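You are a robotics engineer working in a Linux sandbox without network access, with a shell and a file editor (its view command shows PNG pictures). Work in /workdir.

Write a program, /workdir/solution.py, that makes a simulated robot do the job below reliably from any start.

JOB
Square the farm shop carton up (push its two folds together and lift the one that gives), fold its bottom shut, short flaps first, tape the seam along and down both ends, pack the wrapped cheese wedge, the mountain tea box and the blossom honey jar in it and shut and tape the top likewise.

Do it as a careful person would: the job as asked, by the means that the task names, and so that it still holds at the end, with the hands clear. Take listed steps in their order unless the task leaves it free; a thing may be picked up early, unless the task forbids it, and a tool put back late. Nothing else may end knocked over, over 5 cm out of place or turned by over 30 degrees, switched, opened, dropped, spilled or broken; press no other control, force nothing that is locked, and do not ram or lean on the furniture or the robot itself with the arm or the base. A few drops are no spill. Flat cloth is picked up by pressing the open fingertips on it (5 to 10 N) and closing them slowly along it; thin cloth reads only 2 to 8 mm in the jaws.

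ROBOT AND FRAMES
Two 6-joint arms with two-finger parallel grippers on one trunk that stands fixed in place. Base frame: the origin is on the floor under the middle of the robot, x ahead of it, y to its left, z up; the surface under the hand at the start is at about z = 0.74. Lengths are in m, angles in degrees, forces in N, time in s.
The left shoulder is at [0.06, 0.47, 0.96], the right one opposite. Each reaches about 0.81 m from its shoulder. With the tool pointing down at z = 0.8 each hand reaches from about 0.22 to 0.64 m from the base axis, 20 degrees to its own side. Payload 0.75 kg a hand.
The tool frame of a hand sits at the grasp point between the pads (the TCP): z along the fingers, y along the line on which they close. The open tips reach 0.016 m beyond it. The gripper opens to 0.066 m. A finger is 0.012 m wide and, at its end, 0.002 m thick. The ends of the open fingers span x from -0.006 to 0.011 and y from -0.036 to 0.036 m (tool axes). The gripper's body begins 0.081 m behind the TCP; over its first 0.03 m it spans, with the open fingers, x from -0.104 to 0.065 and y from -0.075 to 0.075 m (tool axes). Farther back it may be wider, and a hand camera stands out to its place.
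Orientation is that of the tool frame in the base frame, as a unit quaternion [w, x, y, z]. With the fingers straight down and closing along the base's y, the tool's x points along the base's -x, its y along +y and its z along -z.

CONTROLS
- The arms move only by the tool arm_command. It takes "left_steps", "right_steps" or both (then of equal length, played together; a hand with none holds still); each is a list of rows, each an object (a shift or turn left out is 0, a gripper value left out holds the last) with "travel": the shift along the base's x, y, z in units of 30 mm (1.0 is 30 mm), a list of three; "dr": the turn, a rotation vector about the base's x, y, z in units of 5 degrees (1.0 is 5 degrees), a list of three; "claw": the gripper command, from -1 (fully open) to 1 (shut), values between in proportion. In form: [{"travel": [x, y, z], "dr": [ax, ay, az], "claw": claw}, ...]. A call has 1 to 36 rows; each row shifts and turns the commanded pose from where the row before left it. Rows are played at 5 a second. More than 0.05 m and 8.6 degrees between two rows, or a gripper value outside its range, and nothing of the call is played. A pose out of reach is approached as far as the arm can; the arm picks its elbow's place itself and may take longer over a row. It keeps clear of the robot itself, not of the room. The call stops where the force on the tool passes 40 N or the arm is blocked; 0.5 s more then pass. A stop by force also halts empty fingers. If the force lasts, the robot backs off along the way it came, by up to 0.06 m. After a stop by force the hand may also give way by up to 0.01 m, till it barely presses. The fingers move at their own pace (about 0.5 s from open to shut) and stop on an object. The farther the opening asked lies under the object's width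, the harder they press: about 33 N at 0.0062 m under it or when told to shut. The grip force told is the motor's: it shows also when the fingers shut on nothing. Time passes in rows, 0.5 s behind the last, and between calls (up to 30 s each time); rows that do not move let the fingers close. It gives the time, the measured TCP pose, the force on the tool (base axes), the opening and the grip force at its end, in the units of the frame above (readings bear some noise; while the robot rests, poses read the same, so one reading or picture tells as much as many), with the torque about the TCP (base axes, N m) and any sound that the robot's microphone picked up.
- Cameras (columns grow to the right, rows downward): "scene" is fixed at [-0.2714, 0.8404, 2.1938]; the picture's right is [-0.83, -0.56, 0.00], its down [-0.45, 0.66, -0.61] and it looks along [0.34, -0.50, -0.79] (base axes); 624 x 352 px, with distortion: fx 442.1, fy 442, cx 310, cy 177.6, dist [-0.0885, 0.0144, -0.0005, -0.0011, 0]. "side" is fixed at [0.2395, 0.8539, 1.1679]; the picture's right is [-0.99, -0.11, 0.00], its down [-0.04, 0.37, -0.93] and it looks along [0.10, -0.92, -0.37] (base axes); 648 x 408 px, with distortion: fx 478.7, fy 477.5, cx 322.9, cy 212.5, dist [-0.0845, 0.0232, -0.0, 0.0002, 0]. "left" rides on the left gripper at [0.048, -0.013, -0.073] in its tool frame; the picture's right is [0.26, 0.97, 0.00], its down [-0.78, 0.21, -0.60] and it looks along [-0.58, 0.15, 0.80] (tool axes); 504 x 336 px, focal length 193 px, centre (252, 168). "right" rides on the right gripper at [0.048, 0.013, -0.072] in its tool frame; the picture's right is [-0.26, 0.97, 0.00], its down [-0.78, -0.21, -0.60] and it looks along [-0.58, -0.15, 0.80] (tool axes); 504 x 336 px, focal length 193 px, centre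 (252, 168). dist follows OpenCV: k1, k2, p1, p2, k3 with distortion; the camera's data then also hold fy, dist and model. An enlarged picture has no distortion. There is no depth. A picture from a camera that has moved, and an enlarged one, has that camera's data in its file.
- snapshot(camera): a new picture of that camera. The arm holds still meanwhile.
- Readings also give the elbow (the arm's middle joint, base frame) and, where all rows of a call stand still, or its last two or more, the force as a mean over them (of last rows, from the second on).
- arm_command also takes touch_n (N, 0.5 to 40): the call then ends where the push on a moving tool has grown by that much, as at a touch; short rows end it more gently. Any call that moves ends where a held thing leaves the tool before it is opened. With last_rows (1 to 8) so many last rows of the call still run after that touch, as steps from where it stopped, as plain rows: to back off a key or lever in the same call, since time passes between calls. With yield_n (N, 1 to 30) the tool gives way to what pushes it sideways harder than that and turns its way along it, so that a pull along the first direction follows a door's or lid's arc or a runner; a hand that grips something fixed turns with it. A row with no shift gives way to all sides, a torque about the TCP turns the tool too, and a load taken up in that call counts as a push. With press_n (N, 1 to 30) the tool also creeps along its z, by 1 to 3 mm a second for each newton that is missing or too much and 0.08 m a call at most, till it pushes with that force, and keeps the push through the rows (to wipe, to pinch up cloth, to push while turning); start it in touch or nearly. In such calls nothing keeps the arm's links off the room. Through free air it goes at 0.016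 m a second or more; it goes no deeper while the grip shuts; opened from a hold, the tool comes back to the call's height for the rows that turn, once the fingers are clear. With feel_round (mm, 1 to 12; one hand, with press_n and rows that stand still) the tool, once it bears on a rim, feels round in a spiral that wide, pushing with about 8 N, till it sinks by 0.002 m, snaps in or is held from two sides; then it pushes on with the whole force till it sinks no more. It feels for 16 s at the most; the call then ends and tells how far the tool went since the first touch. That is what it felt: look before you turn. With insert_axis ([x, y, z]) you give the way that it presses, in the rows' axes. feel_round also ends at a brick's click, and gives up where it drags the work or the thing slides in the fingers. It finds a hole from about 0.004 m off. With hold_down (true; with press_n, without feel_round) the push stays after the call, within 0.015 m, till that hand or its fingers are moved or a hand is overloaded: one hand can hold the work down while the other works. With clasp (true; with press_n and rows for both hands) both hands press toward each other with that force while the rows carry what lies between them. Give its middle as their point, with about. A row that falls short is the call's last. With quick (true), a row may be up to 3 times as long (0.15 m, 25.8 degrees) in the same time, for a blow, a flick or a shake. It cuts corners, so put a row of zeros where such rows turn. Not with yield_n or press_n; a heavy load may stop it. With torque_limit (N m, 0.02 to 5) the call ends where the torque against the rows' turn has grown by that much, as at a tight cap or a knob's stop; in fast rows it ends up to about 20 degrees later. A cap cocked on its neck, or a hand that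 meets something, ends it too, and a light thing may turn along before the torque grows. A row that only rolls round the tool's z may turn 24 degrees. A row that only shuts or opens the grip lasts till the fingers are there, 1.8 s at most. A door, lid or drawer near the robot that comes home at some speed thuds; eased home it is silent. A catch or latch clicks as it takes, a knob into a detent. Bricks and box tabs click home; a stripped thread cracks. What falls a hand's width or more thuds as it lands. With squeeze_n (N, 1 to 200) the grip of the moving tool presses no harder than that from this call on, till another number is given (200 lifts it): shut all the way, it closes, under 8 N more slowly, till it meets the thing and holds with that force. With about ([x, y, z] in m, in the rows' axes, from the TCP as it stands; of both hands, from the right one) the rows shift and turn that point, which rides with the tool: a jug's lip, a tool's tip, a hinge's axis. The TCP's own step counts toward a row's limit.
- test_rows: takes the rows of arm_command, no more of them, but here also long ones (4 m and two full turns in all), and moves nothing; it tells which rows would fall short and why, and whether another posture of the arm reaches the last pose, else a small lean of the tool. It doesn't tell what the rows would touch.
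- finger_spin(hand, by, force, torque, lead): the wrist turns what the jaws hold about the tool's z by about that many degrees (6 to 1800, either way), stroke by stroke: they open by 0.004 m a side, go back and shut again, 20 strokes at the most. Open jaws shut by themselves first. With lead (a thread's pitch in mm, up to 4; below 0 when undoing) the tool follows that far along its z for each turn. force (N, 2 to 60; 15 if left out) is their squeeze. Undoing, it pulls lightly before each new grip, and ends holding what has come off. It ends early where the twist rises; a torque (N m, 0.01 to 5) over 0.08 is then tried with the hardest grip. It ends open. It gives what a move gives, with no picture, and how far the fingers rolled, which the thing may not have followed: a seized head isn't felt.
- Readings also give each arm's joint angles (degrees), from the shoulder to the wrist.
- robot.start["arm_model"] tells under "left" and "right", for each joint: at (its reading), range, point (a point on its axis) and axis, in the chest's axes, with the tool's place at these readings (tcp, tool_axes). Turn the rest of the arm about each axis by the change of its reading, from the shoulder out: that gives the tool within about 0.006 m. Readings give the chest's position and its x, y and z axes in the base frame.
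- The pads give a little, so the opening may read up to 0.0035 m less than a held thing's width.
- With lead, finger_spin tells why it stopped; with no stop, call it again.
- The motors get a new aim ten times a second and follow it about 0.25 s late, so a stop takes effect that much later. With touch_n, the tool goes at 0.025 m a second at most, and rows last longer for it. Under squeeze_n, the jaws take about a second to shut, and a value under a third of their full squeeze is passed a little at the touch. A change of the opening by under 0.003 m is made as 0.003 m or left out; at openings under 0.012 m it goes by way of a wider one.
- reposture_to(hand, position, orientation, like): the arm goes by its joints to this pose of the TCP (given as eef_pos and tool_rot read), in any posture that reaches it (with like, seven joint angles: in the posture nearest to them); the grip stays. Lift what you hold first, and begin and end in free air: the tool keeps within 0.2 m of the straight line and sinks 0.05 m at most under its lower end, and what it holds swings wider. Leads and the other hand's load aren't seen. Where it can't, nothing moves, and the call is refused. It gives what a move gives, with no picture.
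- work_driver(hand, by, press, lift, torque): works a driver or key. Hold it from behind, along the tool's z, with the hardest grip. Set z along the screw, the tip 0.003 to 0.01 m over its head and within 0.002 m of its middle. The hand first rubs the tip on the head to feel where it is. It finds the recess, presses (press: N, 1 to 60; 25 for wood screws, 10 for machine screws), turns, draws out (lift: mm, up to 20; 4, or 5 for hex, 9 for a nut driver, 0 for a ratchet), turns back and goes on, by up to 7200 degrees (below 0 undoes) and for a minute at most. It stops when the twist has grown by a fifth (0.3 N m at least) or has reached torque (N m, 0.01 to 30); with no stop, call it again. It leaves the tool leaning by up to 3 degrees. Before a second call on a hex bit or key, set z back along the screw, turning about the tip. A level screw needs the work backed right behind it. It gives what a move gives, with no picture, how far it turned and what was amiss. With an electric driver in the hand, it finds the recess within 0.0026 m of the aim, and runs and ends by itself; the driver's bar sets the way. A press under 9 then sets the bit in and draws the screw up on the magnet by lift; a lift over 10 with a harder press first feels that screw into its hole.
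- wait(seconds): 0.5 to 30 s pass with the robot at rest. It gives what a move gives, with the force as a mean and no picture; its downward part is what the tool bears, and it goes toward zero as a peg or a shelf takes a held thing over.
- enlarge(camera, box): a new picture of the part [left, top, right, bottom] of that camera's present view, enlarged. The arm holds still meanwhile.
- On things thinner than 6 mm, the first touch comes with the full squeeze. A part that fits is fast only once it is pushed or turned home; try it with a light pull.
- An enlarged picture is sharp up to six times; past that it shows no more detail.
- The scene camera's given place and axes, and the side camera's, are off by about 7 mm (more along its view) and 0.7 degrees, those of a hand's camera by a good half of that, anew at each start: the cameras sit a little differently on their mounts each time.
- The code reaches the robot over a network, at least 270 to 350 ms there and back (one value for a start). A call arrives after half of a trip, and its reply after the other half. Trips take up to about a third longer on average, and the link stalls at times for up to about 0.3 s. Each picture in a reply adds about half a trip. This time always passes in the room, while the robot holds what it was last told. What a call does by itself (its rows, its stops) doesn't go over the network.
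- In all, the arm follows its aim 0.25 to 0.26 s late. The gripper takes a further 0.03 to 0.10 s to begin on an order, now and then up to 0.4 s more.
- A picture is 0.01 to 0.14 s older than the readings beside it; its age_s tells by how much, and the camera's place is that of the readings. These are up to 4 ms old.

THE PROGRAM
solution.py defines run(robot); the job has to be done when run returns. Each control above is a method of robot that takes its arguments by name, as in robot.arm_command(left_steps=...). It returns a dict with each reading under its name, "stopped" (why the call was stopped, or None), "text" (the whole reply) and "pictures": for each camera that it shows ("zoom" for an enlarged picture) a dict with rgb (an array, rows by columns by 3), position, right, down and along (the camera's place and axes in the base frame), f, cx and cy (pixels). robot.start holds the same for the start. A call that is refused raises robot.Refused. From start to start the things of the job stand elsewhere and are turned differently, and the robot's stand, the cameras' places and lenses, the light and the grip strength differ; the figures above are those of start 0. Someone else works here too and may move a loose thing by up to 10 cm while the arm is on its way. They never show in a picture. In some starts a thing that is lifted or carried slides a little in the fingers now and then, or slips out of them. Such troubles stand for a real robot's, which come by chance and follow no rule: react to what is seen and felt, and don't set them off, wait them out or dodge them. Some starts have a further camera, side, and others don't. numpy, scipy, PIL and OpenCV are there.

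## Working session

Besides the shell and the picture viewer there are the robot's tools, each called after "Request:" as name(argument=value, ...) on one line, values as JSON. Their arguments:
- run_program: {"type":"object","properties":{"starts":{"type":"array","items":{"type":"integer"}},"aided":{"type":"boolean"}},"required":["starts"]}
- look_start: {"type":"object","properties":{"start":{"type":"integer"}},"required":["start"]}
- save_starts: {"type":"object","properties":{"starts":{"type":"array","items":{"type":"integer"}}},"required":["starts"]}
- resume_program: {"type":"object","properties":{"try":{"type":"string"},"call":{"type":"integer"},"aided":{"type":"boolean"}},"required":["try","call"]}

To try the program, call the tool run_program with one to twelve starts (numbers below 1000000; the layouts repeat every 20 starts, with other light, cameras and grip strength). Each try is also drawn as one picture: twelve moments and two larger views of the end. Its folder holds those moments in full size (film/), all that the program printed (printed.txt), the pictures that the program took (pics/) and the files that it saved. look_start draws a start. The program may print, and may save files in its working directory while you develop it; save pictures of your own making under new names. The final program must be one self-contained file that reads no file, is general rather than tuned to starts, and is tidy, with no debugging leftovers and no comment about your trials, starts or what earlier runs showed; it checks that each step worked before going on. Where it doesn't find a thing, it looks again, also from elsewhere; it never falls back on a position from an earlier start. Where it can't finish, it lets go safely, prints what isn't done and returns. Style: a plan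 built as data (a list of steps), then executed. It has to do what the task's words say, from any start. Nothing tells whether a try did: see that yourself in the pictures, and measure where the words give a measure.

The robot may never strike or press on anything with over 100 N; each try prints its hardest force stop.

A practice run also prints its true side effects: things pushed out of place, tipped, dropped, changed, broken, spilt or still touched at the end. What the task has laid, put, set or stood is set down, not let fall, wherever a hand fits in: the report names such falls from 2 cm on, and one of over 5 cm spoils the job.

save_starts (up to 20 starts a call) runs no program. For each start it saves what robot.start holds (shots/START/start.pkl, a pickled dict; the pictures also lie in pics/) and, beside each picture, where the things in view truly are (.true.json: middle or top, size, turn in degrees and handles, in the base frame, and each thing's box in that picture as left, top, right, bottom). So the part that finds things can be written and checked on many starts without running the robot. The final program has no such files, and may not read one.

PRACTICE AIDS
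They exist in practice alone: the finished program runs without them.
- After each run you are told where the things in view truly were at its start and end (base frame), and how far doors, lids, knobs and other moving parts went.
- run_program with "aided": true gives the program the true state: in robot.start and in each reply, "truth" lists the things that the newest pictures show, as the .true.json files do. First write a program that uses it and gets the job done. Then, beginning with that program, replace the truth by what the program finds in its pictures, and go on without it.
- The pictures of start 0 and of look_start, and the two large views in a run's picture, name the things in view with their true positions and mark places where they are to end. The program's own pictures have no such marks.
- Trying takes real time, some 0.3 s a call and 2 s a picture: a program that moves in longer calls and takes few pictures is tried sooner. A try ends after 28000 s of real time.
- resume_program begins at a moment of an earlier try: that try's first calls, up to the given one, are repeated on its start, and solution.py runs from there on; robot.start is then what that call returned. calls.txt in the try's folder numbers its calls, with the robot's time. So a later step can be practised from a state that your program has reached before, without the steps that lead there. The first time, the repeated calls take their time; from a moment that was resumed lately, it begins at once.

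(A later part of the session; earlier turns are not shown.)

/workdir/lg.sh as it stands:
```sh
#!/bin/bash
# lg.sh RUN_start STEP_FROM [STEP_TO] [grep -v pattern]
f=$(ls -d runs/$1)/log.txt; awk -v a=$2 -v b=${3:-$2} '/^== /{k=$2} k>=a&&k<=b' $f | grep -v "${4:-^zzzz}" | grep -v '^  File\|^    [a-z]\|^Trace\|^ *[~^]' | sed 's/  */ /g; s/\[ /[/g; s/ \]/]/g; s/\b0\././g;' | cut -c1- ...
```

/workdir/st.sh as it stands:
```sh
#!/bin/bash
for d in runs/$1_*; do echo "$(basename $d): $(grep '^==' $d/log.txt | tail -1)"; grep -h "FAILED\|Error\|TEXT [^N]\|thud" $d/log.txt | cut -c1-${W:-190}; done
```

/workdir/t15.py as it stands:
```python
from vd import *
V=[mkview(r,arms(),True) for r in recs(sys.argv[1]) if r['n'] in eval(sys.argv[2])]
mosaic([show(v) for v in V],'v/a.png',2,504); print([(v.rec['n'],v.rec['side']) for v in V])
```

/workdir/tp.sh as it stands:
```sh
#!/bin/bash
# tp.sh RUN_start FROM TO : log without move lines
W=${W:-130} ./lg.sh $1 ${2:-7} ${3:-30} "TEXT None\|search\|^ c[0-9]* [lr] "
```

Request:
run_program(starts=[0,14,1,2], aided=true)

```text
start 0: the program ran to its end; ended at 1746 s after 739 calls; force stops 0; side effects: none; picture: runs/083_start0/film.png
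truly, at the start (base frame, m): farm shop carton middle [0.41, -0.09, 0.742], turned -112.0 degrees; wrapped cheese wedge middle [0.308, 0.318, 0.76], turned -118.0 degrees; farm shop carton inside top [0.369, -0.073, 0.818], turned -112.0 degrees; mountain tea box middle [0.448, 0.152, 0.76], turned 60.0 degrees; blossom honey jar middle [0.26, 0.132, 0.771], turned -87.0 degrees; farm shop carton back bottom flap middle [0.272, -0.195, 0.751], turned to 0.0 degrees (shut 90.0, open 0.0); farm shop carton front bottom flap middle [0.328, -0.056, 0.742], turned to 0.0 degrees (shut 90.0, open 0.0); farm shop carton back wall middle [0.354, -0.229, 0.751], turned to 178.0 degrees (shut 90.0, open 0.0); farm shop carton left bottom flap middle [0.345, -0.025, 0.748], turned to 0.0 degrees (shut 90.0, open 0.0); farm shop carton left wall middle [0.423, -0.057, 0.748], turned to 2.0 degrees (shut 90.0, open 0.0); farm shop carton back top flap middle [0.436, -0.262, 0.751], turned to 0.0 degrees (shut 90.0, open 0.0); farm shop carton front top flap middle [0.493, -0.123, 0.742], turned to 0.0 degrees (shut 90.0, open 0.0); farm shop carton left top flap middle [0.502, -0.089, 0.748], turned to 0.0 degrees (shut 90.0, open 0.0); leaflet middle [0.66, -0.177, 0.873], turned -91.0 degrees; red tape gun middle [0.365, -0.506, 0.769], turned 28.0 degrees
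truly, at the end (base frame, m): farm shop carton middle [0.352, -0.082, 0.792], turned 167.0 degrees; wrapped cheese wedge middle [0.433, -0.033, 0.767], turned -103.0 degrees; farm shop carton inside top [0.37, -0.007, 0.748], turned 167.0 degrees; mountain tea box middle [0.307, 0.006, 0.767], turned -105.0 degrees; blossom honey jar middle [0.37, -0.011, 0.775], turned -159.0 degrees; red tape gun middle [0.402, -0.499, 0.769], turned 28.0 degrees; farm shop carton front top flap middle [0.361, -0.044, 0.843], turned to 90.1 degrees (shut 90.0, open 0.0)
truly, parts that move: farm shop carton back bottom flap turns from 90 (shut) to 0 (open) degrees: 0 at the start, 0 to 90.4 on the way, 90 at the end; farm shop carton front bottom flap turns from 90 (shut) to 0 (open) degrees: 0 at the start, -1 to 90.4 on the way, 90 at the end; farm shop carton back wall turns from 90 (shut) to 0 (open) degrees: 178 at the start, 45 to 178 on the way, 87.7 at the end; farm shop carton left bottom flap turns from 90 (shut) to 0 (open) degrees: 0 at the start, 0 to 153.1 on the way, 89.7 at the end; farm shop carton left wall turns from 90 (shut) to 0 (open) degrees: 2 at the start, 2 to 135 on the way, 92.3 at the end; farm shop carton back top flap turns from 90 (shut) to 0 (open) degrees: 0 at the start, -65.2 to 90.3 on the way, 90.3 at the end; farm shop carton front top flap turns from 90 (shut) to 0 (open) degrees: 0 at the start, -64.9 to 90.3 on the way, 90.1 at the end; farm shop carton left top flap turns from 90 (shut) to 0 (open) degrees: 0 at the start, 0 to 132 on the way, 90 at the end
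The carton is packed and taped.
calls 739

start 14: the program ran to its end; ended at 1656 s after 682 calls; force stops 0; side effects: none; picture: runs/083_start14/film.png
truly, at the start (base frame, m): farm shop carton middle [0.467, -0.264, 0.742], turned -85.0 degrees; wrapped cheese wedge middle [0.42, 0.085, 0.76], turned -38.0 degrees; farm shop carton inside top [0.423, -0.268, 0.818], turned -85.0 degrees; mountain tea box middle [0.535, 0.035, 0.76], turned -91.0 degrees; blossom honey jar middle [0.306, 0.057, 0.771], turned 177.0 degrees; farm shop carton back bottom flap middle [0.391, -0.421, 0.751], turned to 0.0 degrees (shut 90.0, open 0.0); farm shop carton back wall middle [0.48, -0.413, 0.751], turned to 178.0 degrees (shut 90.0, open 0.0); farm shop carton right bottom flap middle [0.398, -0.455, 0.744], turned to -0.0 degrees (shut 90.0, open 0.0); farm shop carton right wall middle [0.482, -0.449, 0.744], turned to 2.0 degrees (shut 90.0, open 0.0); farm shop carton left bottom flap middle [0.379, -0.236, 0.748], turned to 0.0 degrees (shut 90.0, open 0.0); farm shop carton left wall middle [0.464, -0.229, 0.748], turned to 2.0 degrees (shut 90.0, open 0.0); farm shop carton back top flap middle [0.568, -0.406, 0.751], turned to 0.0 degrees (shut 90.0, open 0.0); farm shop carton right top flap middle [0.567, -0.441, 0.744], turned to -0.0 degrees (shut 90.0, open 0.0); farm shop carton front bottom flap middle [0.378, -0.271, 0.742], turned to 0.0 degrees (shut 90.0, open 0.0); farm shop carton left top flap middle [0.549, -0.222, 0.748], turned to 0.0 degrees (shut 90.0, open 0.0); farm shop carton front top flap middle [0.556, -0.257, 0.742], turned to 0.0 degrees (shut 90.0, open 0.0)
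truly, at the end (base frame, m): farm shop carton middle [0.356, -0.086, 0.792], turned 166.0 degrees; wrapped cheese wedge middle [0.434, -0.032, 0.767], turned -102.0 degrees; farm shop carton inside top [0.375, -0.011, 0.748], turned 166.0 degrees; mountain tea box middle [0.313, 0.004, 0.767], turned -102.0 degrees; blossom honey jar middle [0.377, -0.017, 0.775], turned 104.0 degrees; red tape gun middle [0.418, -0.69, 0.769], turned 8.0 degrees; farm shop carton front top flap middle [0.365, -0.049, 0.843], turned to 90.1 degrees (shut 90.0, open 0.0)
truly, parts that move: farm shop carton back bottom flap turns from 90 (shut) to 0 (open) degrees: 0 at the start, 0 to 90.4 on the way, 90 at the end; farm shop carton back wall turns from 90 (shut) to 0 (open) degrees: 178 at the start, 45 to 178 on the way, 87.7 at the end; farm shop carton right bottom flap turns from 90 (shut) to 0 (open) degrees: -0 at the start, -0 to 158.4 on the way, 89.7 at the end; farm shop carton right wall turns from 90 (shut) to 0 (open) degrees: 2 at the start, 2 to 135 on the way, 92.3 at the end; farm shop carton left bottom flap turns from 90 (shut) to 0 (open) degrees: 0 at the start, 0 to 153.1 on the way, 89.7 at the end; farm shop carton left wall turns from 90 (shut) to 0 (open) degrees: 2 at the start, 2 to 135 on the way, 92.3 at the end; farm shop carton back top flap turns from 90 (shut) to 0 (open) degrees: 0 at the start, -66.2 to 90.3 on the way, 90.3 at the end; farm shop carton right top flap turns from 90 (shut) to 0 (open) degrees: -0 at the start, -0 to 132.3 on the way, 90.1 at the end
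The carton is packed and taped.
calls 682

start 1: the program ran to its end; ended at 304 s after 97 calls; force stops 0; side effects: none; picture: runs/083_start1/film.png
truly, at the start (base frame, m): farm shop carton middle [0.346, -0.311, 0.742], turned -94.0 degrees; wrapped cheese wedge middle [0.312, 0.008, 0.76], turned -160.0 degrees; farm shop carton inside top [0.302, -0.307, 0.818], turned -94.0 degrees; mountain tea box middle [0.404, -0.127, 0.76], turned 22.0 degrees; blossom honey jar middle [0.57, -0.028, 0.771], turned 46.0 degrees; farm shop carton back bottom flap middle [0.247, -0.454, 0.751], turned to 0.0 degrees (shut 90.0, open 0.0); farm shop carton front bottom flap middle [0.258, -0.304, 0.742], turned to 0.0 degrees (shut 90.0, open 0.0); farm shop carton back wall middle [0.335, -0.46, 0.751], turned to 178.0 degrees (shut 90.0, open 0.0); farm shop carton left bottom flap middle [0.264, -0.269, 0.748], turned to 0.0 degrees (shut 90.0, open 0.0); farm shop carton right bottom flap middle [0.248, -0.489, 0.744], turned to -0.0 degrees (shut 90.0, open 0.0); farm shop carton left wall middle [0.349, -0.276, 0.748], turned to 2.0 degrees (shut 90.0, open 0.0); farm shop carton right wall middle [0.333, -0.495, 0.744], turned to 2.0 degrees (shut 90.0, open 0.0); farm shop carton back top flap middle [0.424, -0.467, 0.751], turned to 0.0 degrees (shut 90.0, open 0.0); farm shop carton front top flap middle [0.435, -0.317, 0.742], turned to 0.0 degrees (shut 90.0, open 0.0); farm shop carton left top flap middle [0.434, -0.282, 0.748], turned to 0.0 degrees (shut 90.0, open 0.0); farm shop carton right top flap middle [0.417, -0.502, 0.744], turned to -0.0 degrees (shut 90.0, open 0.0)
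truly, at the end (base frame, m): farm shop carton middle [0.346, -0.311, 0.742], turned -94.0 degrees; wrapped cheese wedge middle [0.312, 0.008, 0.76], turned -160.0 degrees; farm shop carton inside top [0.302, -0.307, 0.818], turned -94.0 degrees; mountain tea box middle [0.404, -0.127, 0.76], turned 22.0 degrees; blossom honey jar middle [0.57, -0.028, 0.771], turned 46.0 degrees; farm shop carton back wall middle [0.335, -0.46, 0.751], turned to 178.0 degrees (shut 90.0, open 0.0); farm shop carton back bottom flap middle [0.247, -0.454, 0.751], turned to 0.0 degrees (shut 90.0, open 0.0); farm shop carton right wall middle [0.333, -0.495, 0.744], turned to 2.0 degrees (shut 90.0, open 0.0); farm shop carton right bottom flap middle [0.248, -0.489, 0.744], turned to -0.0 degrees (shut 90.0, open 0.0); farm shop carton back top flap middle [0.424, -0.467, 0.751], turned to 0.0 degrees (shut 90.0, open 0.0); farm shop carton front bottom flap middle [0.258, -0.304, 0.742], turned to 0.0 degrees (shut 90.0, open 0.0); farm shop carton right top flap middle [0.417, -0.502, 0.744], turned to -0.0 degrees (shut 90.0, open 0.0); farm shop carton left wall middle [0.349, -0.276, 0.748], turned to 2.0 degrees (shut 90.0, open 0.0); farm shop carton left bottom flap middle [0.264, -0.269, 0.748], turned to 0.0 degrees (shut 90.0, open 0.0); farm shop carton front top flap middle [0.435, -0.317, 0.742], turned to 0.0 degrees (shut 90.0, open 0.0); farm shop carton left top flap middle [0.434, -0.282, 0.748], turned to 0.0 degrees (shut 90.0, open 0.0)
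truly, parts that move: farm shop carton back bottom flap turns from 90 (shut) to 0 (open) degrees: 0 at the start, 0 to 0 on the way, 0 at the end; farm shop carton front bottom flap turns from 90 (shut) to 0 (open) degrees: 0 at the start, 0 to 0 on the way, 0 at the end; farm shop carton back wall turns from 90 (shut) to 0 (open) degrees: 178 at the start, 178 to 178 on the way, 178 at the end; farm shop carton left bottom flap turns from 90 (shut) to 0 (open) degrees: 0 at the start, 0 to 0 on the way, 0 at the end; farm shop carton right bottom flap turns from 90 (shut) to 0 (open) degrees: -0 at the start, -0 to -0 on the way, -0 at the end; farm shop carton left wall turns from 90 (shut) to 0 (open) degrees: 2 at the start, 2 to 2 on the way, 2 at the end; farm shop carton right wall turns from 90 (shut) to 0 (open) degrees: 2 at the start, 2 to 2 on the way, 2 at the end; farm shop carton back top flap turns from 90 (shut) to 0 (open) degrees: 0 at the start, 0 to 0 on the way, 0 at the end
calls 97

start 2: the program ran to its end; ended at 984 s after 373 calls; force stops 0; side effects: none; picture: runs/083_start2/film.png
truly, at the start (base frame, m): farm shop carton middle [0.465, -0.086, 0.742], turned -98.0 degrees; wrapped cheese wedge middle [0.246, 0.128, 0.76], turned 143.0 degrees; farm shop carton inside top [0.421, -0.08, 0.818], turned -98.0 degrees; mountain tea box middle [0.388, 0.207, 0.76], turned -94.0 degrees; blossom honey jar middle [0.464, 0.077, 0.771], turned 82.0 degrees; farm shop carton back bottom flap middle [0.357, -0.222, 0.751], turned to 0.0 degrees (shut 90.0, open 0.0); farm shop carton front bottom flap middle [0.377, -0.074, 0.742], turned to 0.0 degrees (shut 90.0, open 0.0); farm shop carton right bottom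 flap middle [0.356, -0.258, 0.744], turned to -0.0 degrees (shut 90.0, open 0.0); farm shop carton left bottom flap middle [0.385, -0.039, 0.748], turned to 0.0 degrees (shut 90.0, open 0.0); farm shop carton back wall middle [0.445, -0.234, 0.751], turned to 178.0 degrees (shut 90.0, open 0.0); farm shop carton right wall middle [0.44, -0.269, 0.744], turned to 2.0 degrees (shut 90.0, open 0.0); farm shop carton left wall middle [0.469, -0.051, 0.748], turned to 2.0 degrees (shut 90.0, open 0.0); farm shop carton back top flap middle [0.533, -0.246, 0.751], turned to 0.0 degrees (shut 90.0, open 0.0); farm shop carton front top flap middle [0.553, -0.098, 0.742], turned to 0.0 degrees (shut 90.0, open 0.0); farm shop carton right top flap middle [0.524, -0.28, 0.744], turned to -0.0 degrees (shut 90.0, open 0.0); farm shop carton left top flap middle [0.554, -0.062, 0.748], turned to 0.0 degrees (shut 90.0, open 0.0)
truly, at the end (base frame, m): farm shop carton middle [0.319, -0.091, 0.792], turned 163.0 degrees; wrapped cheese wedge middle [0.645, 0.216, 0.76], turned 67.0 degrees; farm shop carton inside top [0.342, -0.018, 0.748], turned 163.0 degrees; mountain tea box middle [0.248, 0.197, 0.76], turned -90.0 degrees; blossom honey jar middle [0.562, 0.077, 0.771], turned 52.0 degrees; farm shop carton front top flap middle [0.313, -0.112, 0.875], turned to -34.2 degrees (shut 90.0, open 0.0); farm shop carton back top flap middle [0.377, 0.074, 0.874], turned to -34.5 degrees (shut 90.0, open 0.0); farm shop carton left top flap middle [0.452, -0.052, 0.877], turned to -0.0 degrees (shut 90.0, open 0.0); farm shop carton right top flap middle [0.238, 0.014, 0.877], turned to 0.0 degrees (shut 90.0, open 0.0); farm shop carton back wall middle [0.371, 0.053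, 0.792], turned to 87.6 degrees (shut 90.0, open 0.0); farm shop carton left wall middle [0.452, -0.052, 0.792], turned to 92.4 degrees (shut 90.0, open 0.0); farm shop carton right wall middle [0.238, 0.014, 0.792], turned to 92.4 degrees (shut 90.0, open 0.0); farm shop carton back bottom flap middle [0.36, 0.017, 0.742], turned to 90.4 degrees (shut 90.0, open 0.0); farm shop carton front bottom flap middle [0.33, -0.055, 0.742], turned to 90.2 degrees (shut 90.0, open 0.0); farm shop carton right bottom flap middle [0.274, 0.001, 0.748], turned to 93.3 degrees (shut 90.0, open 0.0); farm shop carton left bottom flap middle [0.416, -0.039, 0.748], turned to 93.5 degrees (shut 90.0, open 0.0)
truly, parts that move: farm shop carton back bottom flap turns from 90 (shut) to 0 (open) degrees: 0 at the start, 0 to 90.5 on the way, 90.4 at the end; farm shop carton front bottom flap turns from 90 (shut) to 0 (open) degrees: 0 at the start, -0.8 to 90.5 on the way, 90.2 at the end; farm shop carton right bottom flap turns from 90 (shut) to 0 (open) degrees: -0 at the start, -0 to 157.1 on the way, 93.3 at the end; farm shop carton left bottom flap turns from 90 (shut) to 0 (open) degrees: 0 at the start, 0 to 156.1 on the way, 93.5 at the end; farm shop carton back wall turns from 90 (shut) to 0 (open) degrees: 178 at the start, 45 to 178 on the way, 87.6 at the end; farm shop carton right wall turns from 90 (shut) to 0 (open) degrees: 2 at the start, 2 to 135 on the way, 92.4 at the end; farm shop carton left wall turns from 90 (shut) to 0 (open) degrees: 2 at the start, 2 to 135 on the way, 92.4 at the end; farm shop carton back top flap turns from 90 (shut) to 0 (open) degrees: 0 at the start, -68.8 to 1.5 on the way, -34.5 at the end
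calls 373
```

```bash
cd /workdir; ./st.sh 083; ./tp.sh 083_start0 9 10;  ./tp.sh 083_start0 22 26
```

```text
083_start0: == 26 check the top's tape (call 726)
083_start1: == 1 set the goods aside (call 45)
   FAILED c97 the goods could not be set aside ['make_room:1101']
083_start14: == 26 check the top's tape (call 669)
083_start2: == 16 pack the cheese wedge (call 367)
   FAILED c373 the cheese wedge is out of the left hand's reach ['pack:1450']
== 9 tape the bottom's far end (call 167)
 HELD c171 tape gun [4. 1. -1. 16.] sup .79 err mm [2. 9. -2.]
c174 125 0 -47 f8 e 0 0 -4 M-.9 @123 -0 -43 p79 ax 3 6 in -3 -0 7 C -4 -9 -2 R
c176 125 0 -40 f8 e 1 -1 -6 M-1.2 @125 -1 -39 p79 ax 1 6 in -2 -1 7 C -4 -10 -2 R
c180 125 0 -19 f8 e 1 -2 -5 M-1.0 @123 -2 -17 p79 ax 0 6 in -1 -1 6 C -4 -9 -2 R
c184 91 0 12 f10 e 0 1 -3 M-.7 @94 2 16 p71 ax -2 -18 in 0 -0 0 C -4 -9 -2 R
..c188 70 0 12 f10 e 4 -2 -3 M-.3 @82 -6 16 p70 ax -2 -17 in 0 -0 1 C -4 -9 -2 
c190 63 0 12 f10 e 5 -3 -3 M-.4 @74 -7 16 p70 ax -2 -17 in 0 -0 0 C -4 -9 -2 R
c194 42 0 12 f10 e 6 -2 -4 M-.4 @56 -8 16 p70 ax -2 -17 in 0 -0 0 C -4 -9 -2 R
c198 21 0 12 f10 e 6 -3 -3 M-.6 @34 -8 16 p70 ax -2 -17 in 0 -1 0 C -4 -9 -2 R
== 10 tape the bottom's seam and near end (call 199)
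c203 33 0 12 f10 e 2 1 0 M-1.1 @34 0 15 p45 ax -2 -16 in -1 -0 2 C -4 -9 -2 
..c207 12 0 12 f10 e 4 2 -6 M-.9 @21 -5 13 p42 ax -2 -15 in -1 -1 3 C -4 -8 -2 
c209 5 0 12 f10 e 5 2 -6 M-.8 @17 -6 14 p41 ax -2 -15 in -1 -1 4 C -4 -8 -2 R
c212 -9 0 12 f10 e 3 2 -5 M-.9 @-0 -8 14 p40 ax -3 -15 in -1 -1 4 C -4 -8 -2 R
c216 -30 0 12 f10 e 4 1 -7 M-.9 @-19 -8 14 p38 ax -2 -15 in -1 -1 4 C -4 -8 -2 R
c219 -44 0 12 f10 e 4 2 -6 M-.9 @-34 -9 14 p37 ax -2 -15 in -2 -1 5 C -4 -8 -2 R
c223 -65 0 12 f10 e 3 0 -7 M-.9 @-53 -11 14 p35 ax -2 -14 in -2 -1 5 C -5 -8 -2 R
c229 -65 0 12 f10 e 2 2 -1 M-1.3 @-63 -1 15 p38 ax -2 -16 in -1 -0 3 C -4 -10 -2 
..c233 -77 0 12 f10 e 4 2 -7 M-.9 @-66 -6 15 p34 ax -2 -15 in -2 -0 5 C -4 -10 -2 
c236 -85 0 12 f10 e 6 2 -6 M-1.0 @-74 -7 13 p34 ax -3 -15 in -2 -1 5 C -4 -10 -2 R
..c240 -97 0 12 f10 e 4 0 -7 M-.8 @-86 -9 13 p34 ax -3 -14 in -2 -1 5 C -4 -10 -2 
c242 -101 0 12 f10 e 3 1 -6 M-1.0 @-92 -7 14 p33 ax -2 -15 in -2 -0 5 C -4 -10 -2 R
..c246 -113 0 12 f10 e 5 2 -7 M-.9 @-102 -9 14 p32 ax -3 -15 in -2 -1 6 C -4 -10 -2 
. c251 l [.437 -.014 .94] e [-2.5 -1.1 7.6] [-.7 -. -.1] F [-4 4 19] w .0281 q [-44 37 64 -31 53 145]
c253 -129 0 -20 f7 e 3 -2 0 M1.0 @-123 -56 -21 p15 ax -1 -6 in 9 -17 -4 C 0 -12 2 
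..c257 -129 0 -41 f7 e 1 -2 0 M0.7 @-124 -56 -37 p14 ax -1 -6 in 9 -18 -5 C 1 -12 2 
..c263 -129 15 -20 f8 e 4 -1 -2 M1.0 @-124 -41 -22 p15 ax -2 -6 in 9 -17 -4 C 1 -13 3 
..c267 -129 15 -41 f8 e 1 -2 -1 M0.9 @-126 -43 -38 p14 ax -2 -6 in 9 -18 -5 C 1 -12 3 
..c273 -129 -15 -20 f8 e 5 -1 -2 M0.9 @-124 -73 -22 p15 ax -3 -7 in 10 -18 -5 C 2 -13 3 
..c277 -129 -15 -41 f8 e 4 -2 1 M0.9 @-124 -73 -35 p13 ax -3 -6 in 9 -18 -4 C 2 -13 3 
..c283 -129 0 -20 f9 e 7 -2 -3 M1.0 @-124 -55 -19 p14 ax -6 -7 in 10 -18 -4 C 3 -15 5 
..c287 -129 0 -41 f9 e 6 -2 0 M0.8 @-124 -57 -31 p12 ax -6 -5 in 9 -18 -4 C 4 -15 5 
..c293 -129 30 -20 f8 e 6 -3 -2 M0.9 @-125 -25 -22 p15 ax -5 -6 in 9 -18 -4 C 4 -15 5 
..c297 -129 30 -41 f8 e 3 -2 -2 M0.8 @-126 -22 -37 p13 ax -5 -6 in 10 -18 -4 C 4 -15 5 
..c303 -129 8 -20 f9 e 7 -2 -1 M0.9 @-125 -50 -18 p14 ax -7 -6 in 9 -18 -4 C 4 -15 5 
..c307 -129 8 -41 f9 e 5 -2 0 M0.9 @-125 -49 -34 p13 ax -6 -5 in 9 -18 -5 C 4 -15 5 
..c313 -129 -8 -20 f9 e 10 -2 -2 M0.9 @-125 -67 -18 p14 ax -7 -7 in 10 -19 -4 C 4 -15 5 
..c317 -129 -8 -41 f9 e 8 -3 0 M0.8 @-124 -67 -31 p12 ax -7 -6 in 9 -18 -4 C 4 -15 5 
..c323 -129 -30 -20 f8 e 12 -1 -1 M0.7 @-123 -86 -16 p13 ax -7 -6 in 9 -18 -4 C 4 -16 5 
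..c327 -129 -30 -41 f8 e 10 0 0 M0.7 @-124 -86 -34 p13 ax -7 -5 in 9 -19 -4 C 4 -16 5 
c333 -129 45 -20 f8 e 5 -3 0 M1.0 @-126 -9 -21 p15 ax -7 -7 in 10 -18 -4 C 4 -16 5 R
..c337 -129 45 -41 f8 e 2 -4 -1 M1.0 @-126 -8 -36 p13 ax -5 -6 in 9 -18 -4 C 4 -16 5 
c339 -129 45 -48 f8 e 2 -5 -3 M0.9 @-127 -9 -45 p13 ax -5 -6 in 9 -18 -4 C 4 -16 5 R
..c343 -129 45 -69 f8 e 2 -6 -1 M0.7 @-126 -11 -64 p13 ax -6 -6 in 9 -18 -4 C 4 -16 5 
c347 -129 45 -15 f8 e 5 -3 -3 M0.9 @-126 -7 -18 p15 ax -6 -7 in 10 -18 -4 C 4 -16 5 R
c350 -129 45 -29 f8 e 1 -3 0 M0.9 @-127 -9 -25 p14 ax -6 -6 in 9 -18 -5 C 4 -16 5 R
c354 -129 45 -50 f8 e 2 -5 -2 M0.9 @-127 -9 -46 p13 ax -5 -6 in 9 -18 -4 C 4 -16 5 R
c358 -129 45 -48 f4 e 1 -1 -10 M0.6 @-128 -0 -48 p49 ax -3 9 in 9 -17 -4 C 4 -16 5 S
== 22 tape the top's far end (call 506)
 HELD c510 tape gun [-5. 1. -3. 5.] sup .53 err mm [-7. 1. -4.]
c513 125 0 -47 f8 e 6 -4 -3 M-1.4 @126 -2 -49 p80 ax 5 2 in -9 4 5 C -2 -3 1 R
c516 125 0 -33 f8 e 6 -3 -7 M-1.0 @125 -2 -39 p81 ax 5 2 in -9 5 5 C -2 -3 1 R
..c520 125 0 -12 f8 e 6 -2 -10 M-1.0 @127 -4 -21 p80 ax 6 3 in -10 4 5 C -2 -3 1 
c525 137 15 -47 f0 e 2 0 -2 M0.2 @157 23 -47 p74 ax 3 1 in -8 5 3 C -2 -3 1 S
c527 125 15 -47 f9 e 7 -3 -2 M-1.4 @128 13 -49 p80 ax 5 2 in -9 4 5 C -2 -3 1 R
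c530 125 15 -33 f9 e 8 -3 -5 M-1.2 @127 14 -37 p81 ax 3 2 in -7 5 5 C -2 -3 1 R
..c534 125 15 -12 f9 e 8 -3 -11 M-1.2 @127 10 -22 p81 ax 6 3 in -10 4 5 C -2 -3 1 
c536 125 15 -5 f9 e 8 -3 -9 M-1.1 @128 11 -13 p81 ax 5 3 in -9 4 5 C -2 -3 1 R
c540 91 15 12 f10 e 0 0 -5 M-.1 @104 24 13 p69 ax 3 -9 in -7 4 3 C -2 -3 1 
..c544 70 15 12 f10 e 6 -2 -7 M-.2 @97 21 12 p67 ax 4 -7 in -8 5 3 C -2 -3 1 
..c548 49 15 12 f10 e 6 -2 -6 M-.2 @77 21 12 p67 ax 4 -6 in -8 4 3 C -2 -3 1 
.c553 91 30 12 f11 e 2 1 -4 M-.4 @105 39 13 p70 ax 3 -10 in -8 5 2 C -2 -3 1 
..c557 70 30 12 f11 e 6 -2 -6 M-.2 @95 35 12 p68 ax 4 -8 in -8 5 3 C -2 -3 1 
..c561 49 30 12 f11 e 9 -3 -6 M-.4 @80 31 12 p67 ax 5 -6 in -9 4 3 C -2 -3 1 
c566 91 0 12 f11 e 5 0 -6 M-.5 @108 8 10 p70 ax 3 -8 in -8 4 2 C -2 -3 1 R
..c570 70 0 12 f11 e 14 -5 -8 M-.8 @107 -1 10 p67 ax 3 -5 in -7 4 3 C -2 -3 1 
c574 49 0 12 f11 e 4 -1 -7 M-.4 @81 3 12 p66 ax 5 -5 in -9 4 5 C -2 -3 1 R
c577 35 0 12 f11 e 7 -2 -7 M-.2 @67 3 12 p66 ax 5 -5 in -9 4 4 C -2 -3 1 R
..== 23 tape the top's seam and near end (call 580)
c582 25 0 30 f0 e 3 0 -3 M0.5 @36 -3 34 p44 ax -3 -16 in -7 -3 -0 C -2 -3 1 R
c585 47 0 12 f10 e 3 1 -4 M-1.0 @59 -6 13 p43 ax 1 -13 in -8 2 4 C -2 -3 1 R
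c588 33 0 12 f10 e 5 0 -6 M-.5 @47 -4 13 p42 ax 0 -14 in -8 3 4 C -2 -3 1 R
c592 12 0 12 f10 e 5 2 -6 M-.7 @28 1 15 p40 ax 1 -14 in -8 4 5 C -2 -3 1 R
c596 -9 0 12 f10 e 5 2 -6 M-.7 @7 -0 14 p39 ax 1 -14 in -8 3 4 C -2 -3 1 R
c599 -23 0 12 f10 e 5 2 -7 M-.7 @-7 1 14 p37 ax 2 -13 in -9 3 5 C -2 -3 1 R
c602 -37 0 12 f10 e 4 3 -6 M-.8 @-22 3 13 p37 ax 2 -13 in -9 4 4 C -2 -3 1 R
c606 -58 0 12 f10 e 5 3 -6 M-.8 @-42 2 14 p35 ax 1 -13 in -9 3 5 C -2 -3 1 R
. c609 l [.492 .106 .931] e [1. -.6 2.5] [-.2 .1 -.1] F [-10 4 -2] w .0299 q [-30 32 75 -36 56 163]
c613 -58 0 12 f10 e 1 3 -3 M-1.1 @-48 6 15 p36 ax -2 -18 in -3 3 4 C -2 -3 1 
..c617 -70 0 12 f10 e 5 3 -4 M-1.0 @-54 5 15 p34 ax -2 -17 in -3 3 4 C -2 -3 1 
c620 -78 0 12 f10 e 6 3 -5 M-.9 @-61 3 14 p34 ax -2 -16 in -4 3 4 C -2 -3 1 R
..c624 -90 0 12 f10 e 7 3 -5 M-.8 @-71 6 15 p32 ax -2 -16 in -4 3 4 C -2 -3 1 
c626 -94 0 12 f10 e 4 3 -5 M-.9 @-79 7 14 p33 ax -2 -17 in -3 3 4 C -2 -3 1 R
..c630 -106 0 12 f10 e 5 2 -5 M-.9 @-90 6 14 p32 ax -2 -17 in -3 3 4 C -2 -3 1 
c633 -114 0 12 f10 e 6 2 -5 M-.9 @-97 5 15 p31 ax -2 -16 in -4 3 5 C -2 -3 1 R
c639 -129 0 -20 f7 e -3 0 2 M1.3 @-131 -17 -27 p27 ax 13 -0 in 1 -5 -6 C -1 -5 2 
..c643 -129 0 -41 f7 e -8 -2 -2 M0.9 @-130 -23 -44 p32 ax 12 2 in 2 -6 -6 C -1 -5 2 
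c649 -129 15 -20 f8 e -2 0 1 M1.3 @-129 -6 -28 p27 ax 8 -6 in 8 -7 -6 C -1 -5 2 R
c653 -129 15 -41 f8 e -8 0 -3 M0.9 @-128 -4 -45 p32 ax 8 -4 in 9 -7 -6 C -1 -5 2 R
c656 -129 15 -55 f8 e -5 -1 -5 M1.1 @-129 -9 -63 p38 ax 8 -2 in 8 -7 -6 C -1 -5 2 SR
c658 -129 15 -62 f8 e -7 -2 -4 M1.1 @-128 -9 -68 p39 ax 8 -2 in 8 -7 -6 C -1 -5 2 R
c663 -129 15 -15 f8 e -3 0 0 M1.3 @-128 4 -20 p26 ax 11 -8 in 9 -4 -5 C -1 -5 2 SR
c667 -129 15 -10 f8 e -2 0 2 M1.3 @-129 10 -14 p26 ax 12 -8 in 8 -2 -5 C -1 -5 2 
c671 -129 15 -5 f8 e -2 0 0 M1.2 @-128 15 -9 p25 ax 13 -9 in 9 -0 -5 C -1 -5 2 
c675 -129 15 0 f8 e 24 5 0 M0.5 @-91 11 12 p20 ax 13 -6 in 8 1 -4 C -1 -5 3 S
c679 -129 15 -5 f8 e -2 -2 0 M1.3 @-128 18 -7 p25 ax 14 -9 in 9 1 -4 C -1 -5 3 
..c683 -129 15 -26 f8 e -8 -3 -4 M0.8 @-129 17 -26 p31 ax 14 -7 in 9 1 -5 C -1 -5 3 
..c689 -129 -15 -5 f8 e -4 0 1 M1.5 @-130 -24 -12 p25 ax 10 -8 in 8 -3 -4 C 1 -7 4 
..c693 -129 -15 -26 f8 e -11 -2 -1 M1.0 @-131 -25 -27 p31 ax 10 -5 in 8 -4 -4 C 1 -7 4 
c699 -129 0 -5 f9 e -4 -3 0 M1.7 @-129 -10 -12 p25 ax 8 -8 in 9 -4 -4 C 2 -9 5 R
c703 -129 0 -26 f9 e -11 -3 -1 M1.0 @-129 -9 -24 p29 ax 9 -5 in 8 -4 -4 C 2 -9 5 R
c706 -129 0 -40 f9 e -11 -5 -4 M1.2 @-128 -10 -41 p34 ax 9 -3 in 8 -3 -4 C 2 -9 5 R
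c709 -129 0 -48 f3 e -1 -1 -2 M0.4 @-131 -3 -58 p46 ax 9 -3 in 9 -3 -4 C 2 -9 5 S
== 24 put the tape gun back (call 713)
== 25 check the tape gun's place (call 722)
== 26 check the top's tape (call 726)
 TRUE c729 [.373 -.007 .792] hd -13.1 Zz 1.00 th 92 bbf=90 btf=90 fbf=90 ftf=90 ltf=90 rtf=90
 carton [.368 -.005 -12.847 92.284 83.226 85.964 85.235 82.903] support [.86]
 bare [. . 1.] 0
 bare [-1. -. -.] 0
 bare [1. . .] 0
```

```bash
cd /workdir; W=150 ./lg.sh 083_start1 0 1 | tail -40; W=150 ./lg.sh 083_start2 16 16 | tail -30
```

```text
 search c59 cheese wedge None true ([.312, .008, .76], -160.0, 0)
 c60 l [.355 .299 1.07] e [1.8 -.3 -.4] [-.1 .1 -.] F [9 -4 4] w .066 q [-21 -7 96 -14 88 8]
 search c61 cheese wedge [.313 .005 -160.705] true ([.312, .008, .76], -160.0, 0)
 c62 l [.344 .013 .892] e [-1.5 -3. .1] [-.1 .1 -.1] F [-10 12 -1] w .066 q [-52 45 54 -15 88 108]
 search c63 cheese wedge None true ([.312, .008, .76], -160.0, 0)
 c64 l [.354 .302 1.07] e [1.3 2.6 -1.1] [.2 -.1 .4] F [8 -4 4] w .066 q [-21 -7 97 -14 88 8]
 search c65 cheese wedge [.313 .005 -160.636] true ([.312, .008, .76], -160.0, 0)
 c66 l [.343 .016 .891] e [-1.4 -.7 -.6] [-.1 .2 -.4] F [-7 9 0] w .066 q [-52 44 55 -15 88 108]
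 search c67 cheese wedge None true ([.312, .008, .76], -160.0, 0)
 c68 l [.355 .301 1.07] e [1.8 1.4 -.6] [.1 -.1 .2] F [8 -4 4] w .066 q [-21 -7 97 -14 88 8]
 search c69 cheese wedge [.313 .005 -160.413] true ([.312, .008, .76], -160.0, 0)
 c70 l [.343 .015 .892] e [-1.7 -1.9 .7] [-.3 . -.1] F [-3 5 1] w .066 q [-52 44 55 -15 87 108]
 search c71 cheese wedge None true ([.312, .008, .76], -160.0, 0)
 c72 l [.354 .3 1.069] e [1.1 .2 -1.5] [.1 -.3 .1] F [8 -3 3] w .066 q [-21 -7 97 -14 88 8]
 search c73 cheese wedge [.313 .006 -160.628] true ([.312, .008, .76], -160.0, 0)
 c74 l [.343 .014 .892] e [-2.1 -3.2 .4] [-.1 . -.1] F [-6 8 0] w .066 q [-52 44 54 -15 88 108]
 search c75 cheese wedge None true ([.312, .008, .76], -160.0, 0)
 c76 l [.355 .301 1.071] e [1.9 1.9 -.1] [.2 .1 .2] F [8 -4 3] w .066 q [-21 -7 96 -14 88 8]
 search c77 cheese wedge [.313 .005 -160.412] true ([.312, .008, .76], -160.0, 0)
 c78 l [.346 .016 .893] e [1.1 -.8 1.] [-.1 . -.2] F [-7 9 -1] w .066 q [-51 44 54 -15 88 108]
 search c79 cheese wedge None true ([.312, .008, .76], -160.0, 0)
 c80 l [.354 .301 1.069] e [1. 1.7 -1.4] [.1 -.3 .1] F [7 -4 2] w .066 q [-21 -7 97 -14 88 8]
 search c81 cheese wedge [.313 .005 -160.534] true ([.312, .008, .76], -160.0, 0)
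 c82 l [.343 .016 .893] e [-2.2 -.7 1.] [-.1 . -.2] F [-9 12 0] w .066 q [-52 44 55 -15 87 108]
 search c83 cheese wedge None true ([.312, .008, .76], -160.0, 0)
 c84 l [.355 .301 1.07] e [2.2 1.2 -.7] [.2 .1 .2] F [8 -4 3] w .066 q [-21 -7 96 -14 88 8]
 search c85 cheese wedge [.313 .005 -160.472] true ([.312, .008, .76], -160.0, 0)
 c86 l [.343 .015 .894] e [-2.3 -.9 2.7] [-.2 .1 -.3] F [-8 11 -1] w .066 q [-52 44 55 -15 88 108]
 search c87 cheese wedge None true ([.312, .008, .76], -160.0, 0)
 c88 l [.357 .3 1.069] e [3.9 .8 -1.5] [-.2 -.1 .2] F [9 -4 4] w .066 q [-21 -6 96 -14 88 8]
 search c89 cheese wedge [.313 .005 -160.558] true ([.312, .008, .76], -160.0, 0)
 c90 l [.343 .016 .892] e [-2.2 -.4 .2] [.1 .1 -.2] F [-9 11 -1] w .066 q [-52 44 55 -15 88 108]
 search c91 cheese wedge None true ([.312, .008, .76], -160.0, 0)
 c92 l [.353 .299 1.069] e [.2 -.7 -1.6] [.2 -.2 .3] F [8 -3 3] w .066 q [-22 -7 97 -14 88 8]
 search c93 cheese wedge [.313 .005 -160.064] true ([.312, .008, .76], -160.0, 0)
 c94 l [.345 .016 .892] e [-.2 -.7 .6] [-.1 . -.1] F [-9 11 0] w .066 q [-52 44 55 -15 87 108]
 search c95 cheese wedge None true ([.312, .008, .76], -160.0, 0)
 c96 l [.354 .3 1.071] e [.6 .5 -.3] [-.1 -.1 .1] F [8 -4 4] w .066 q [-21 -7 97 -14 88 8]
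 search c97 cheese wedge [.313 .006 -160.383] true ([.312, .008, .76], -160.0, 0)
 FAILED c97 the goods could not be set aside ['make_room:1101']
== 16 pack the cheese wedge (call 367)
 c368 l [.558 .229 .893] e [2.1 2.7 1.] [-.4 -.4 .1] F [2 -1 4] w .0655 q [-30 45 54 12 84 -95]
 search c369 cheese wedge [.573 .258 59.986] true ([.566, .256, .76], 60.0, 0)
 c370 l [.561 .239 .829] e [.1 1.7 .8] [-.4 -.1 -.2] F [0 -1 3] w .0655 q [-29 48 60 12 74 -96]
 search c371 cheese wedge None true ([.645, .216, .76], 67.0, 0)
 c372 l [.356 .297 1.072] e [1.7 -2.7 1.5] [.2 .2 .1] F [8 -4 4] w .0655 q [-22 -6 96 -16 89 7]
 search c373 cheese wedge [.649 .216 67.505] true ([.645, .216, .76], 67.0, 0)
 FAILED c373 the cheese wedge is out of the left hand's reach ['pack:1450']
```

```bash
cd /workdir; W=150 ./lg.sh 083_start0 10 10 "TEXT None" | sed -n '/^..c246/,/c257/p'; ./tp.sh 083_start14 9 10 | grep -v "^\.*c[0-9]* -\?[0-9]\?[0-9] 0 12" ;  ./tp.sh 083_start14 22 23| grep -v "^\.*c[0-9]* -\?[0-9]\?[0-9] 0 12"; python3 t15.py 083_start1 "[61,63]"
```

```text
..c246 -113 0 12 f10 e 5 2 -7 M-.9 @-102 -9 14 p32 ax -3 -15 in -2 -1 6 C -4 -10 -2 
. c251 l [.437 -.014 .94] e [-2.5 -1.1 7.6] [-.7 -. -.1] F [-4 4 19] w .0281 q [-44 37 64 -31 53 145]
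c253 -129 0 -20 f7 e 3 -2 0 M1.0 @-123 -56 -21 p15 ax -1 -6 in 9 -17 -4 C 0 -12 2 
..c257 -129 0 -41 f7 e 1 -2 0 M0.7 @-124 -56 -37 p14 ax -1 -6 in 9 -18 -5 C 1 -12 2 
== 9 tape the bottom's far end (call 172)
 HELD c176 tape gun [-2. 3. -2. 4.] sup .58 err mm [-1. 2. 3.]
c179 125 0 -47 f8 e 6 -3 -2 M-1.3 @126 -6 -50 p80 ax 3 7 in -6 -1 4 C -4 -7 -1 R
c182 125 0 -33 f8 e 5 -2 -4 M-1.1 @124 -4 -36 p80 ax 2 7 in -5 -1 4 C -5 -8 -1 R
c186 125 0 -12 f8 e 5 -2 -2 M-1.0 @125 -4 -14 p80 ax 4 7 in -7 -1 4 C -5 -8 -1 R
.== 10 tape the bottom's seam and near end (call 204)
.. c230 l [.48 .098 1.001] e [1.4 .8 -.8] [-.2 .1 .1] F [-11 7 -3] w .03 q [-32 28 68 -30 65 155]
c233 -51 0 24 f0 e 3 0 -4 M0.5 @-46 -6 16 p39 ax -6 -15 in -4 -7 -3 C -4 -9 -1 R
c255 -107 0 12 f10 e 5 1 -2 M-1.0 @-91 -9 13 p32 ax -2 -11 in -7 -2 5 C -4 -10 -1 R
c261 -129 0 -20 f7 e 1 -3 1 M0.8 @-126 -26 -17 p14 ax 5 4 in -2 -11 -4 C 2 -14 5 
..c265 -129 0 -41 f7 e 1 -3 2 M0.8 @-125 -34 -31 p12 ax 2 3 in -1 -14 -4 C 2 -14 5 
c271 -129 15 -20 f8 e 1 -4 1 M1.0 @-125 -22 -16 p13 ax 1 1 in 1 -14 -3 C 3 -14 5 R
..c275 -129 15 -41 f8 e -2 -5 2 M0.8 @-124 -21 -30 p12 ax 1 2 in 1 -15 -3 C 3 -14 5 
..c281 -129 -15 -20 f8 e 4 -2 1 M0.9 @-124 -53 -16 p13 ax -1 1 in 2 -15 -4 C 3 -14 5 
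..c285 -129 -15 -41 f8 e 1 -4 2 M0.8 @-123 -54 -28 p11 ax 0 2 in 1 -15 -3 C 3 -14 5 
..c291 -129 0 -20 f9 e 5 -4 1 M0.9 @-124 -43 -12 p12 ax -5 -0 in 3 -16 -3 C 4 -15 7 
..c295 -129 0 -41 f9 e 4 -4 2 M0.7 @-125 -45 -26 p10 ax -6 -2 in 5 -18 -3 C 5 -15 7 
..c301 -129 30 -20 f8 e 3 -3 1 M0.9 @-127 -19 -16 p13 ax -9 -4 in 8 -21 -2 C 5 -15 7 
..c305 -129 30 -41 f8 e 0 -4 2 M0.8 @-126 -20 -29 p11 ax -8 -3 in 7 -20 -2 C 5 -15 7 
..c311 -129 8 -20 f9 e 6 -1 2 M0.8 @-127 -43 -15 p13 ax -9 -4 in 8 -20 -2 C 5 -16 7 
..c315 -129 8 -41 f9 e 3 -3 3 M0.8 @-126 -44 -26 p10 ax -8 -3 in 7 -20 -2 C 5 -15 7 
..c321 -129 -8 -20 f9 e 9 -1 1 M0.8 @-125 -60 -11 p12 ax -10 -4 in 8 -20 -2 C 5 -16 7 
..c325 -129 -8 -41 f9 e 6 -2 3 M0.7 @-126 -63 -25 p10 ax -10 -3 in 7 -21 -2 C 5 -16 7 
..c331 -129 -30 -20 f8 e 11 0 1 M0.6 @-126 -82 -11 p12 ax -10 -3 in 7 -21 -2 C 5 -16 7 
..c335 -129 -30 -41 f8 e 10 -1 1 M0.8 @-125 -80 -28 p10 ax -9 -3 in 7 -20 -2 C 5 -16 7 
c341 -129 45 -20 f8 e 0 -3 2 M0.9 @-128 -5 -17 p13 ax -9 -4 in 7 -21 -2 C 5 -16 7 R
c344 -129 45 -34 f8 e -2 -3 4 M0.8 @-128 -3 -23 p12 ax -8 -3 in 7 -21 -2 C 5 -16 7 R
c348 -129 45 -55 f8 e -2 -5 0 M0.8 @-128 -5 -46 p11 ax -8 -3 in 7 -21 -2 C 5 -16 7 R
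c352 -129 45 -48 f4 e -4 -1 -7 M0.7 @-131 3 -47 p48 ax -4 12 in 7 -20 -3 C 5 -16 7 S
== 22 tape the top's far end (call 500)
 HELD c504 tape gun [-2. 2. -3. 3.] sup .63 err mm [-1. 3. 2.]
c507 125 0 -47 f8 e 9 -5 -2 M-1.4 @124 -15 -50 p80 ax 3 7 in -6 -1 4 C 1 -1 -1 
..c511 125 0 -26 f8 e 9 -5 -7 M-1.2 @125 -19 -34 p80 ax 4 8 in -7 -1 4 C 1 -1 -1 
c517 125 15 -47 f9 e 10 -5 -1 M-1.5 @127 -3 -50 p80 ax 4 8 in -7 -1 4 C 0 -2 -1 R
c520 125 15 -33 f9 e 9 -5 -4 M-1.1 @124 -4 -39 p81 ax 3 8 in -6 -1 4 C 0 -2 -1 R
..c524 125 15 -12 f9 e 10 -5 -9 M-1.2 @125 -5 -23 p81 ax 4 8 in -7 -1 4 C 0 -2 -0 
c526 125 15 -5 f9 e 9 -5 -7 M-1.2 @126 -4 -13 p80 ax 4 8 in -7 -1 5 C -0 -2 -0 R
c530 91 15 12 f10 e 0 -1 0 M-.5 @99 8 12 p69 ax 2 -7 in -6 -1 2 C -0 -2 -0 R
..c534 70 15 12 f10 e 6 -3 -2 M-.7 @92 2 12 p68 ax 3 -5 in -7 -1 2 C -0 -2 -0 
c536 63 15 12 f10 e 6 -4 -2 M-.3 @85 3 12 p68 ax 3 -5 in -6 -1 2 C -0 -2 -0 R
c540 42 15 12 f10 e 5 -3 -2 M-.5 @64 0 11 p68 ax 2 -3 in -7 -2 2 C -0 -2 -0 R
c544 21 15 12 f10 e 7 -3 -4 M-.4 @51 -3 11 p66 ax 4 -2 in -8 -2 3 C -0 -2 -0 R
== 23 tape the top's seam and near end (call 545)
c549 33 15 12 f10 e 0 0 0 M-1.1 @42 1 14 p42 ax -2 -13 in -5 -2 4 C -0 -2 -0 
c553 12 15 12 f10 e 3 0 -3 M-.9 @25 -2 14 p40 ax -2 -12 in -5 -1 4 C -0 -2 -0 R
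c556 -2 15 12 f10 e 5 0 -2 M-.9 @12 -2 13 p39 ax -3 -12 in -5 -2 4 C -0 -2 -0 R
c560 -23 15 12 f10 e 4 0 -3 M-1.0 @-11 -0 12 p38 ax -3 -12 in -5 -2 4 C -0 -2 -0 R
c563 -37 15 12 f10 e 3 1 -3 M-1.0 @-25 -1 13 p37 ax -3 -12 in -5 -2 4 C -0 -2 -0 R
c567 -58 15 12 f10 e 5 1 -3 M-.9 @-44 -2 13 p35 ax -4 -12 in -5 -2 4 C -0 -2 -0 R
. c570 l [.493 .105 .928] e [.7 1.4 .3] [.1 .1 .2] F [-10 6 0] w .03 q [-31 32 75 -33 55 161]
c574 -58 15 12 f10 e 0 1 0 M-1.2 @-50 5 14 p36 ax -2 -13 in -5 -1 4 C -0 -2 -0 
..c578 -70 15 12 f10 e 5 1 -2 M-1.0 @-57 -0 13 p35 ax -3 -12 in -5 -1 4 C -0 -2 -0 
c580 -74 15 12 f10 e 3 1 -2 M-.9 @-61 1 13 p34 ax -3 -12 in -5 -1 4 C 0 -2 -0 R
..c584 -86 15 12 f10 e 3 1 -2 M-1.0 @-74 -0 13 p34 ax -3 -12 in -5 -1 4 C 0 -1 -0 
c586 -90 15 12 f10 e 3 2 -2 M-1.0 @-80 1 12 p34 ax -3 -12 in -5 -1 4 C 0 -2 -1 R
..c590 -102 15 12 f10 e 3 1 -2 M-1.0 @-91 -2 13 p32 ax -3 -11 in -6 -2 4 C 0 -2 -1 
c593 -110 15 12 f10 e 3 1 -2 M-1.0 @-98 2 14 p32 ax -3 -12 in -5 -1 4 C 0 -2 -1 R
c599 -129 15 -20 f7 e -8 -2 3 M1.2 @-129 -31 -19 p24 ax 9 5 in -2 -12 -4 C 2 -4 1 
..c603 -129 15 -41 f7 e -13 -2 0 M0.7 @-130 -30 -36 p29 ax 9 6 in 0 -13 -4 C 2 -5 1 
..c609 -129 30 -20 f8 e -5 -2 3 M1.1 @-127 -28 -17 p22 ax 0 -2 in 7 -18 -3 C 2 -5 1 
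..c613 -129 30 -41 f8 e -11 -2 0 M0.7 @-129 -32 -36 p28 ax -0 2 in 7 -19 -4 C 2 -5 1 
..c619 -129 0 -20 f8 e -2 -1 3 M1.1 @-127 -51 -18 p22 ax -3 -2 in 7 -17 -3 C 4 -7 3 
..c623 -129 0 -41 f8 e -8 -2 0 M0.7 @-128 -50 -33 p27 ax -1 2 in 7 -17 -3 C 4 -7 3 
..c629 -129 15 -20 f9 e -3 -1 4 M1.2 @-127 -33 -17 p23 ax -2 -2 in 7 -16 -3 C 4 -7 3 
..c633 -129 15 -41 f9 e -9 -3 -1 M0.7 @-126 -33 -32 p27 ax -1 1 in 7 -16 -3 C 4 -7 3 
c639 -129 45 -20 f8 e -2 -1 4 M1.2 @-127 5 -19 p23 ax -0 -3 in 8 -14 -3 C 4 -7 3 R
c641 -129 45 -27 f8 e -7 -2 -2 M0.6 @-126 5 -22 p23 ax 1 -1 in 8 -14 -3 C 4 -7 3 R
..c645 -129 45 -48 f8 e -11 -2 -1 M0.7 @-126 5 -42 p30 ax 1 1 in 8 -15 -3 C 4 -8 3 
c647 -129 45 -55 f8 e -9 -2 -1 M0.7 @-126 5 -49 p33 ax 1 2 in 8 -15 -3 C 4 -8 3 R
c649 -129 45 -55 f2 e -1 -2 -6 M0.5 @-127 8 -64 p37 ax 3 3 in 8 -14 -3 C 4 -8 3 SR
c652 -129 45 -48 f4 e -3 -1 -6 M0.6 @-129 4 -55 p49 ax 2 7 in 8 -15 -4 C 4 -8 3 S
[(61, 'left'), (63, 'left')]
```

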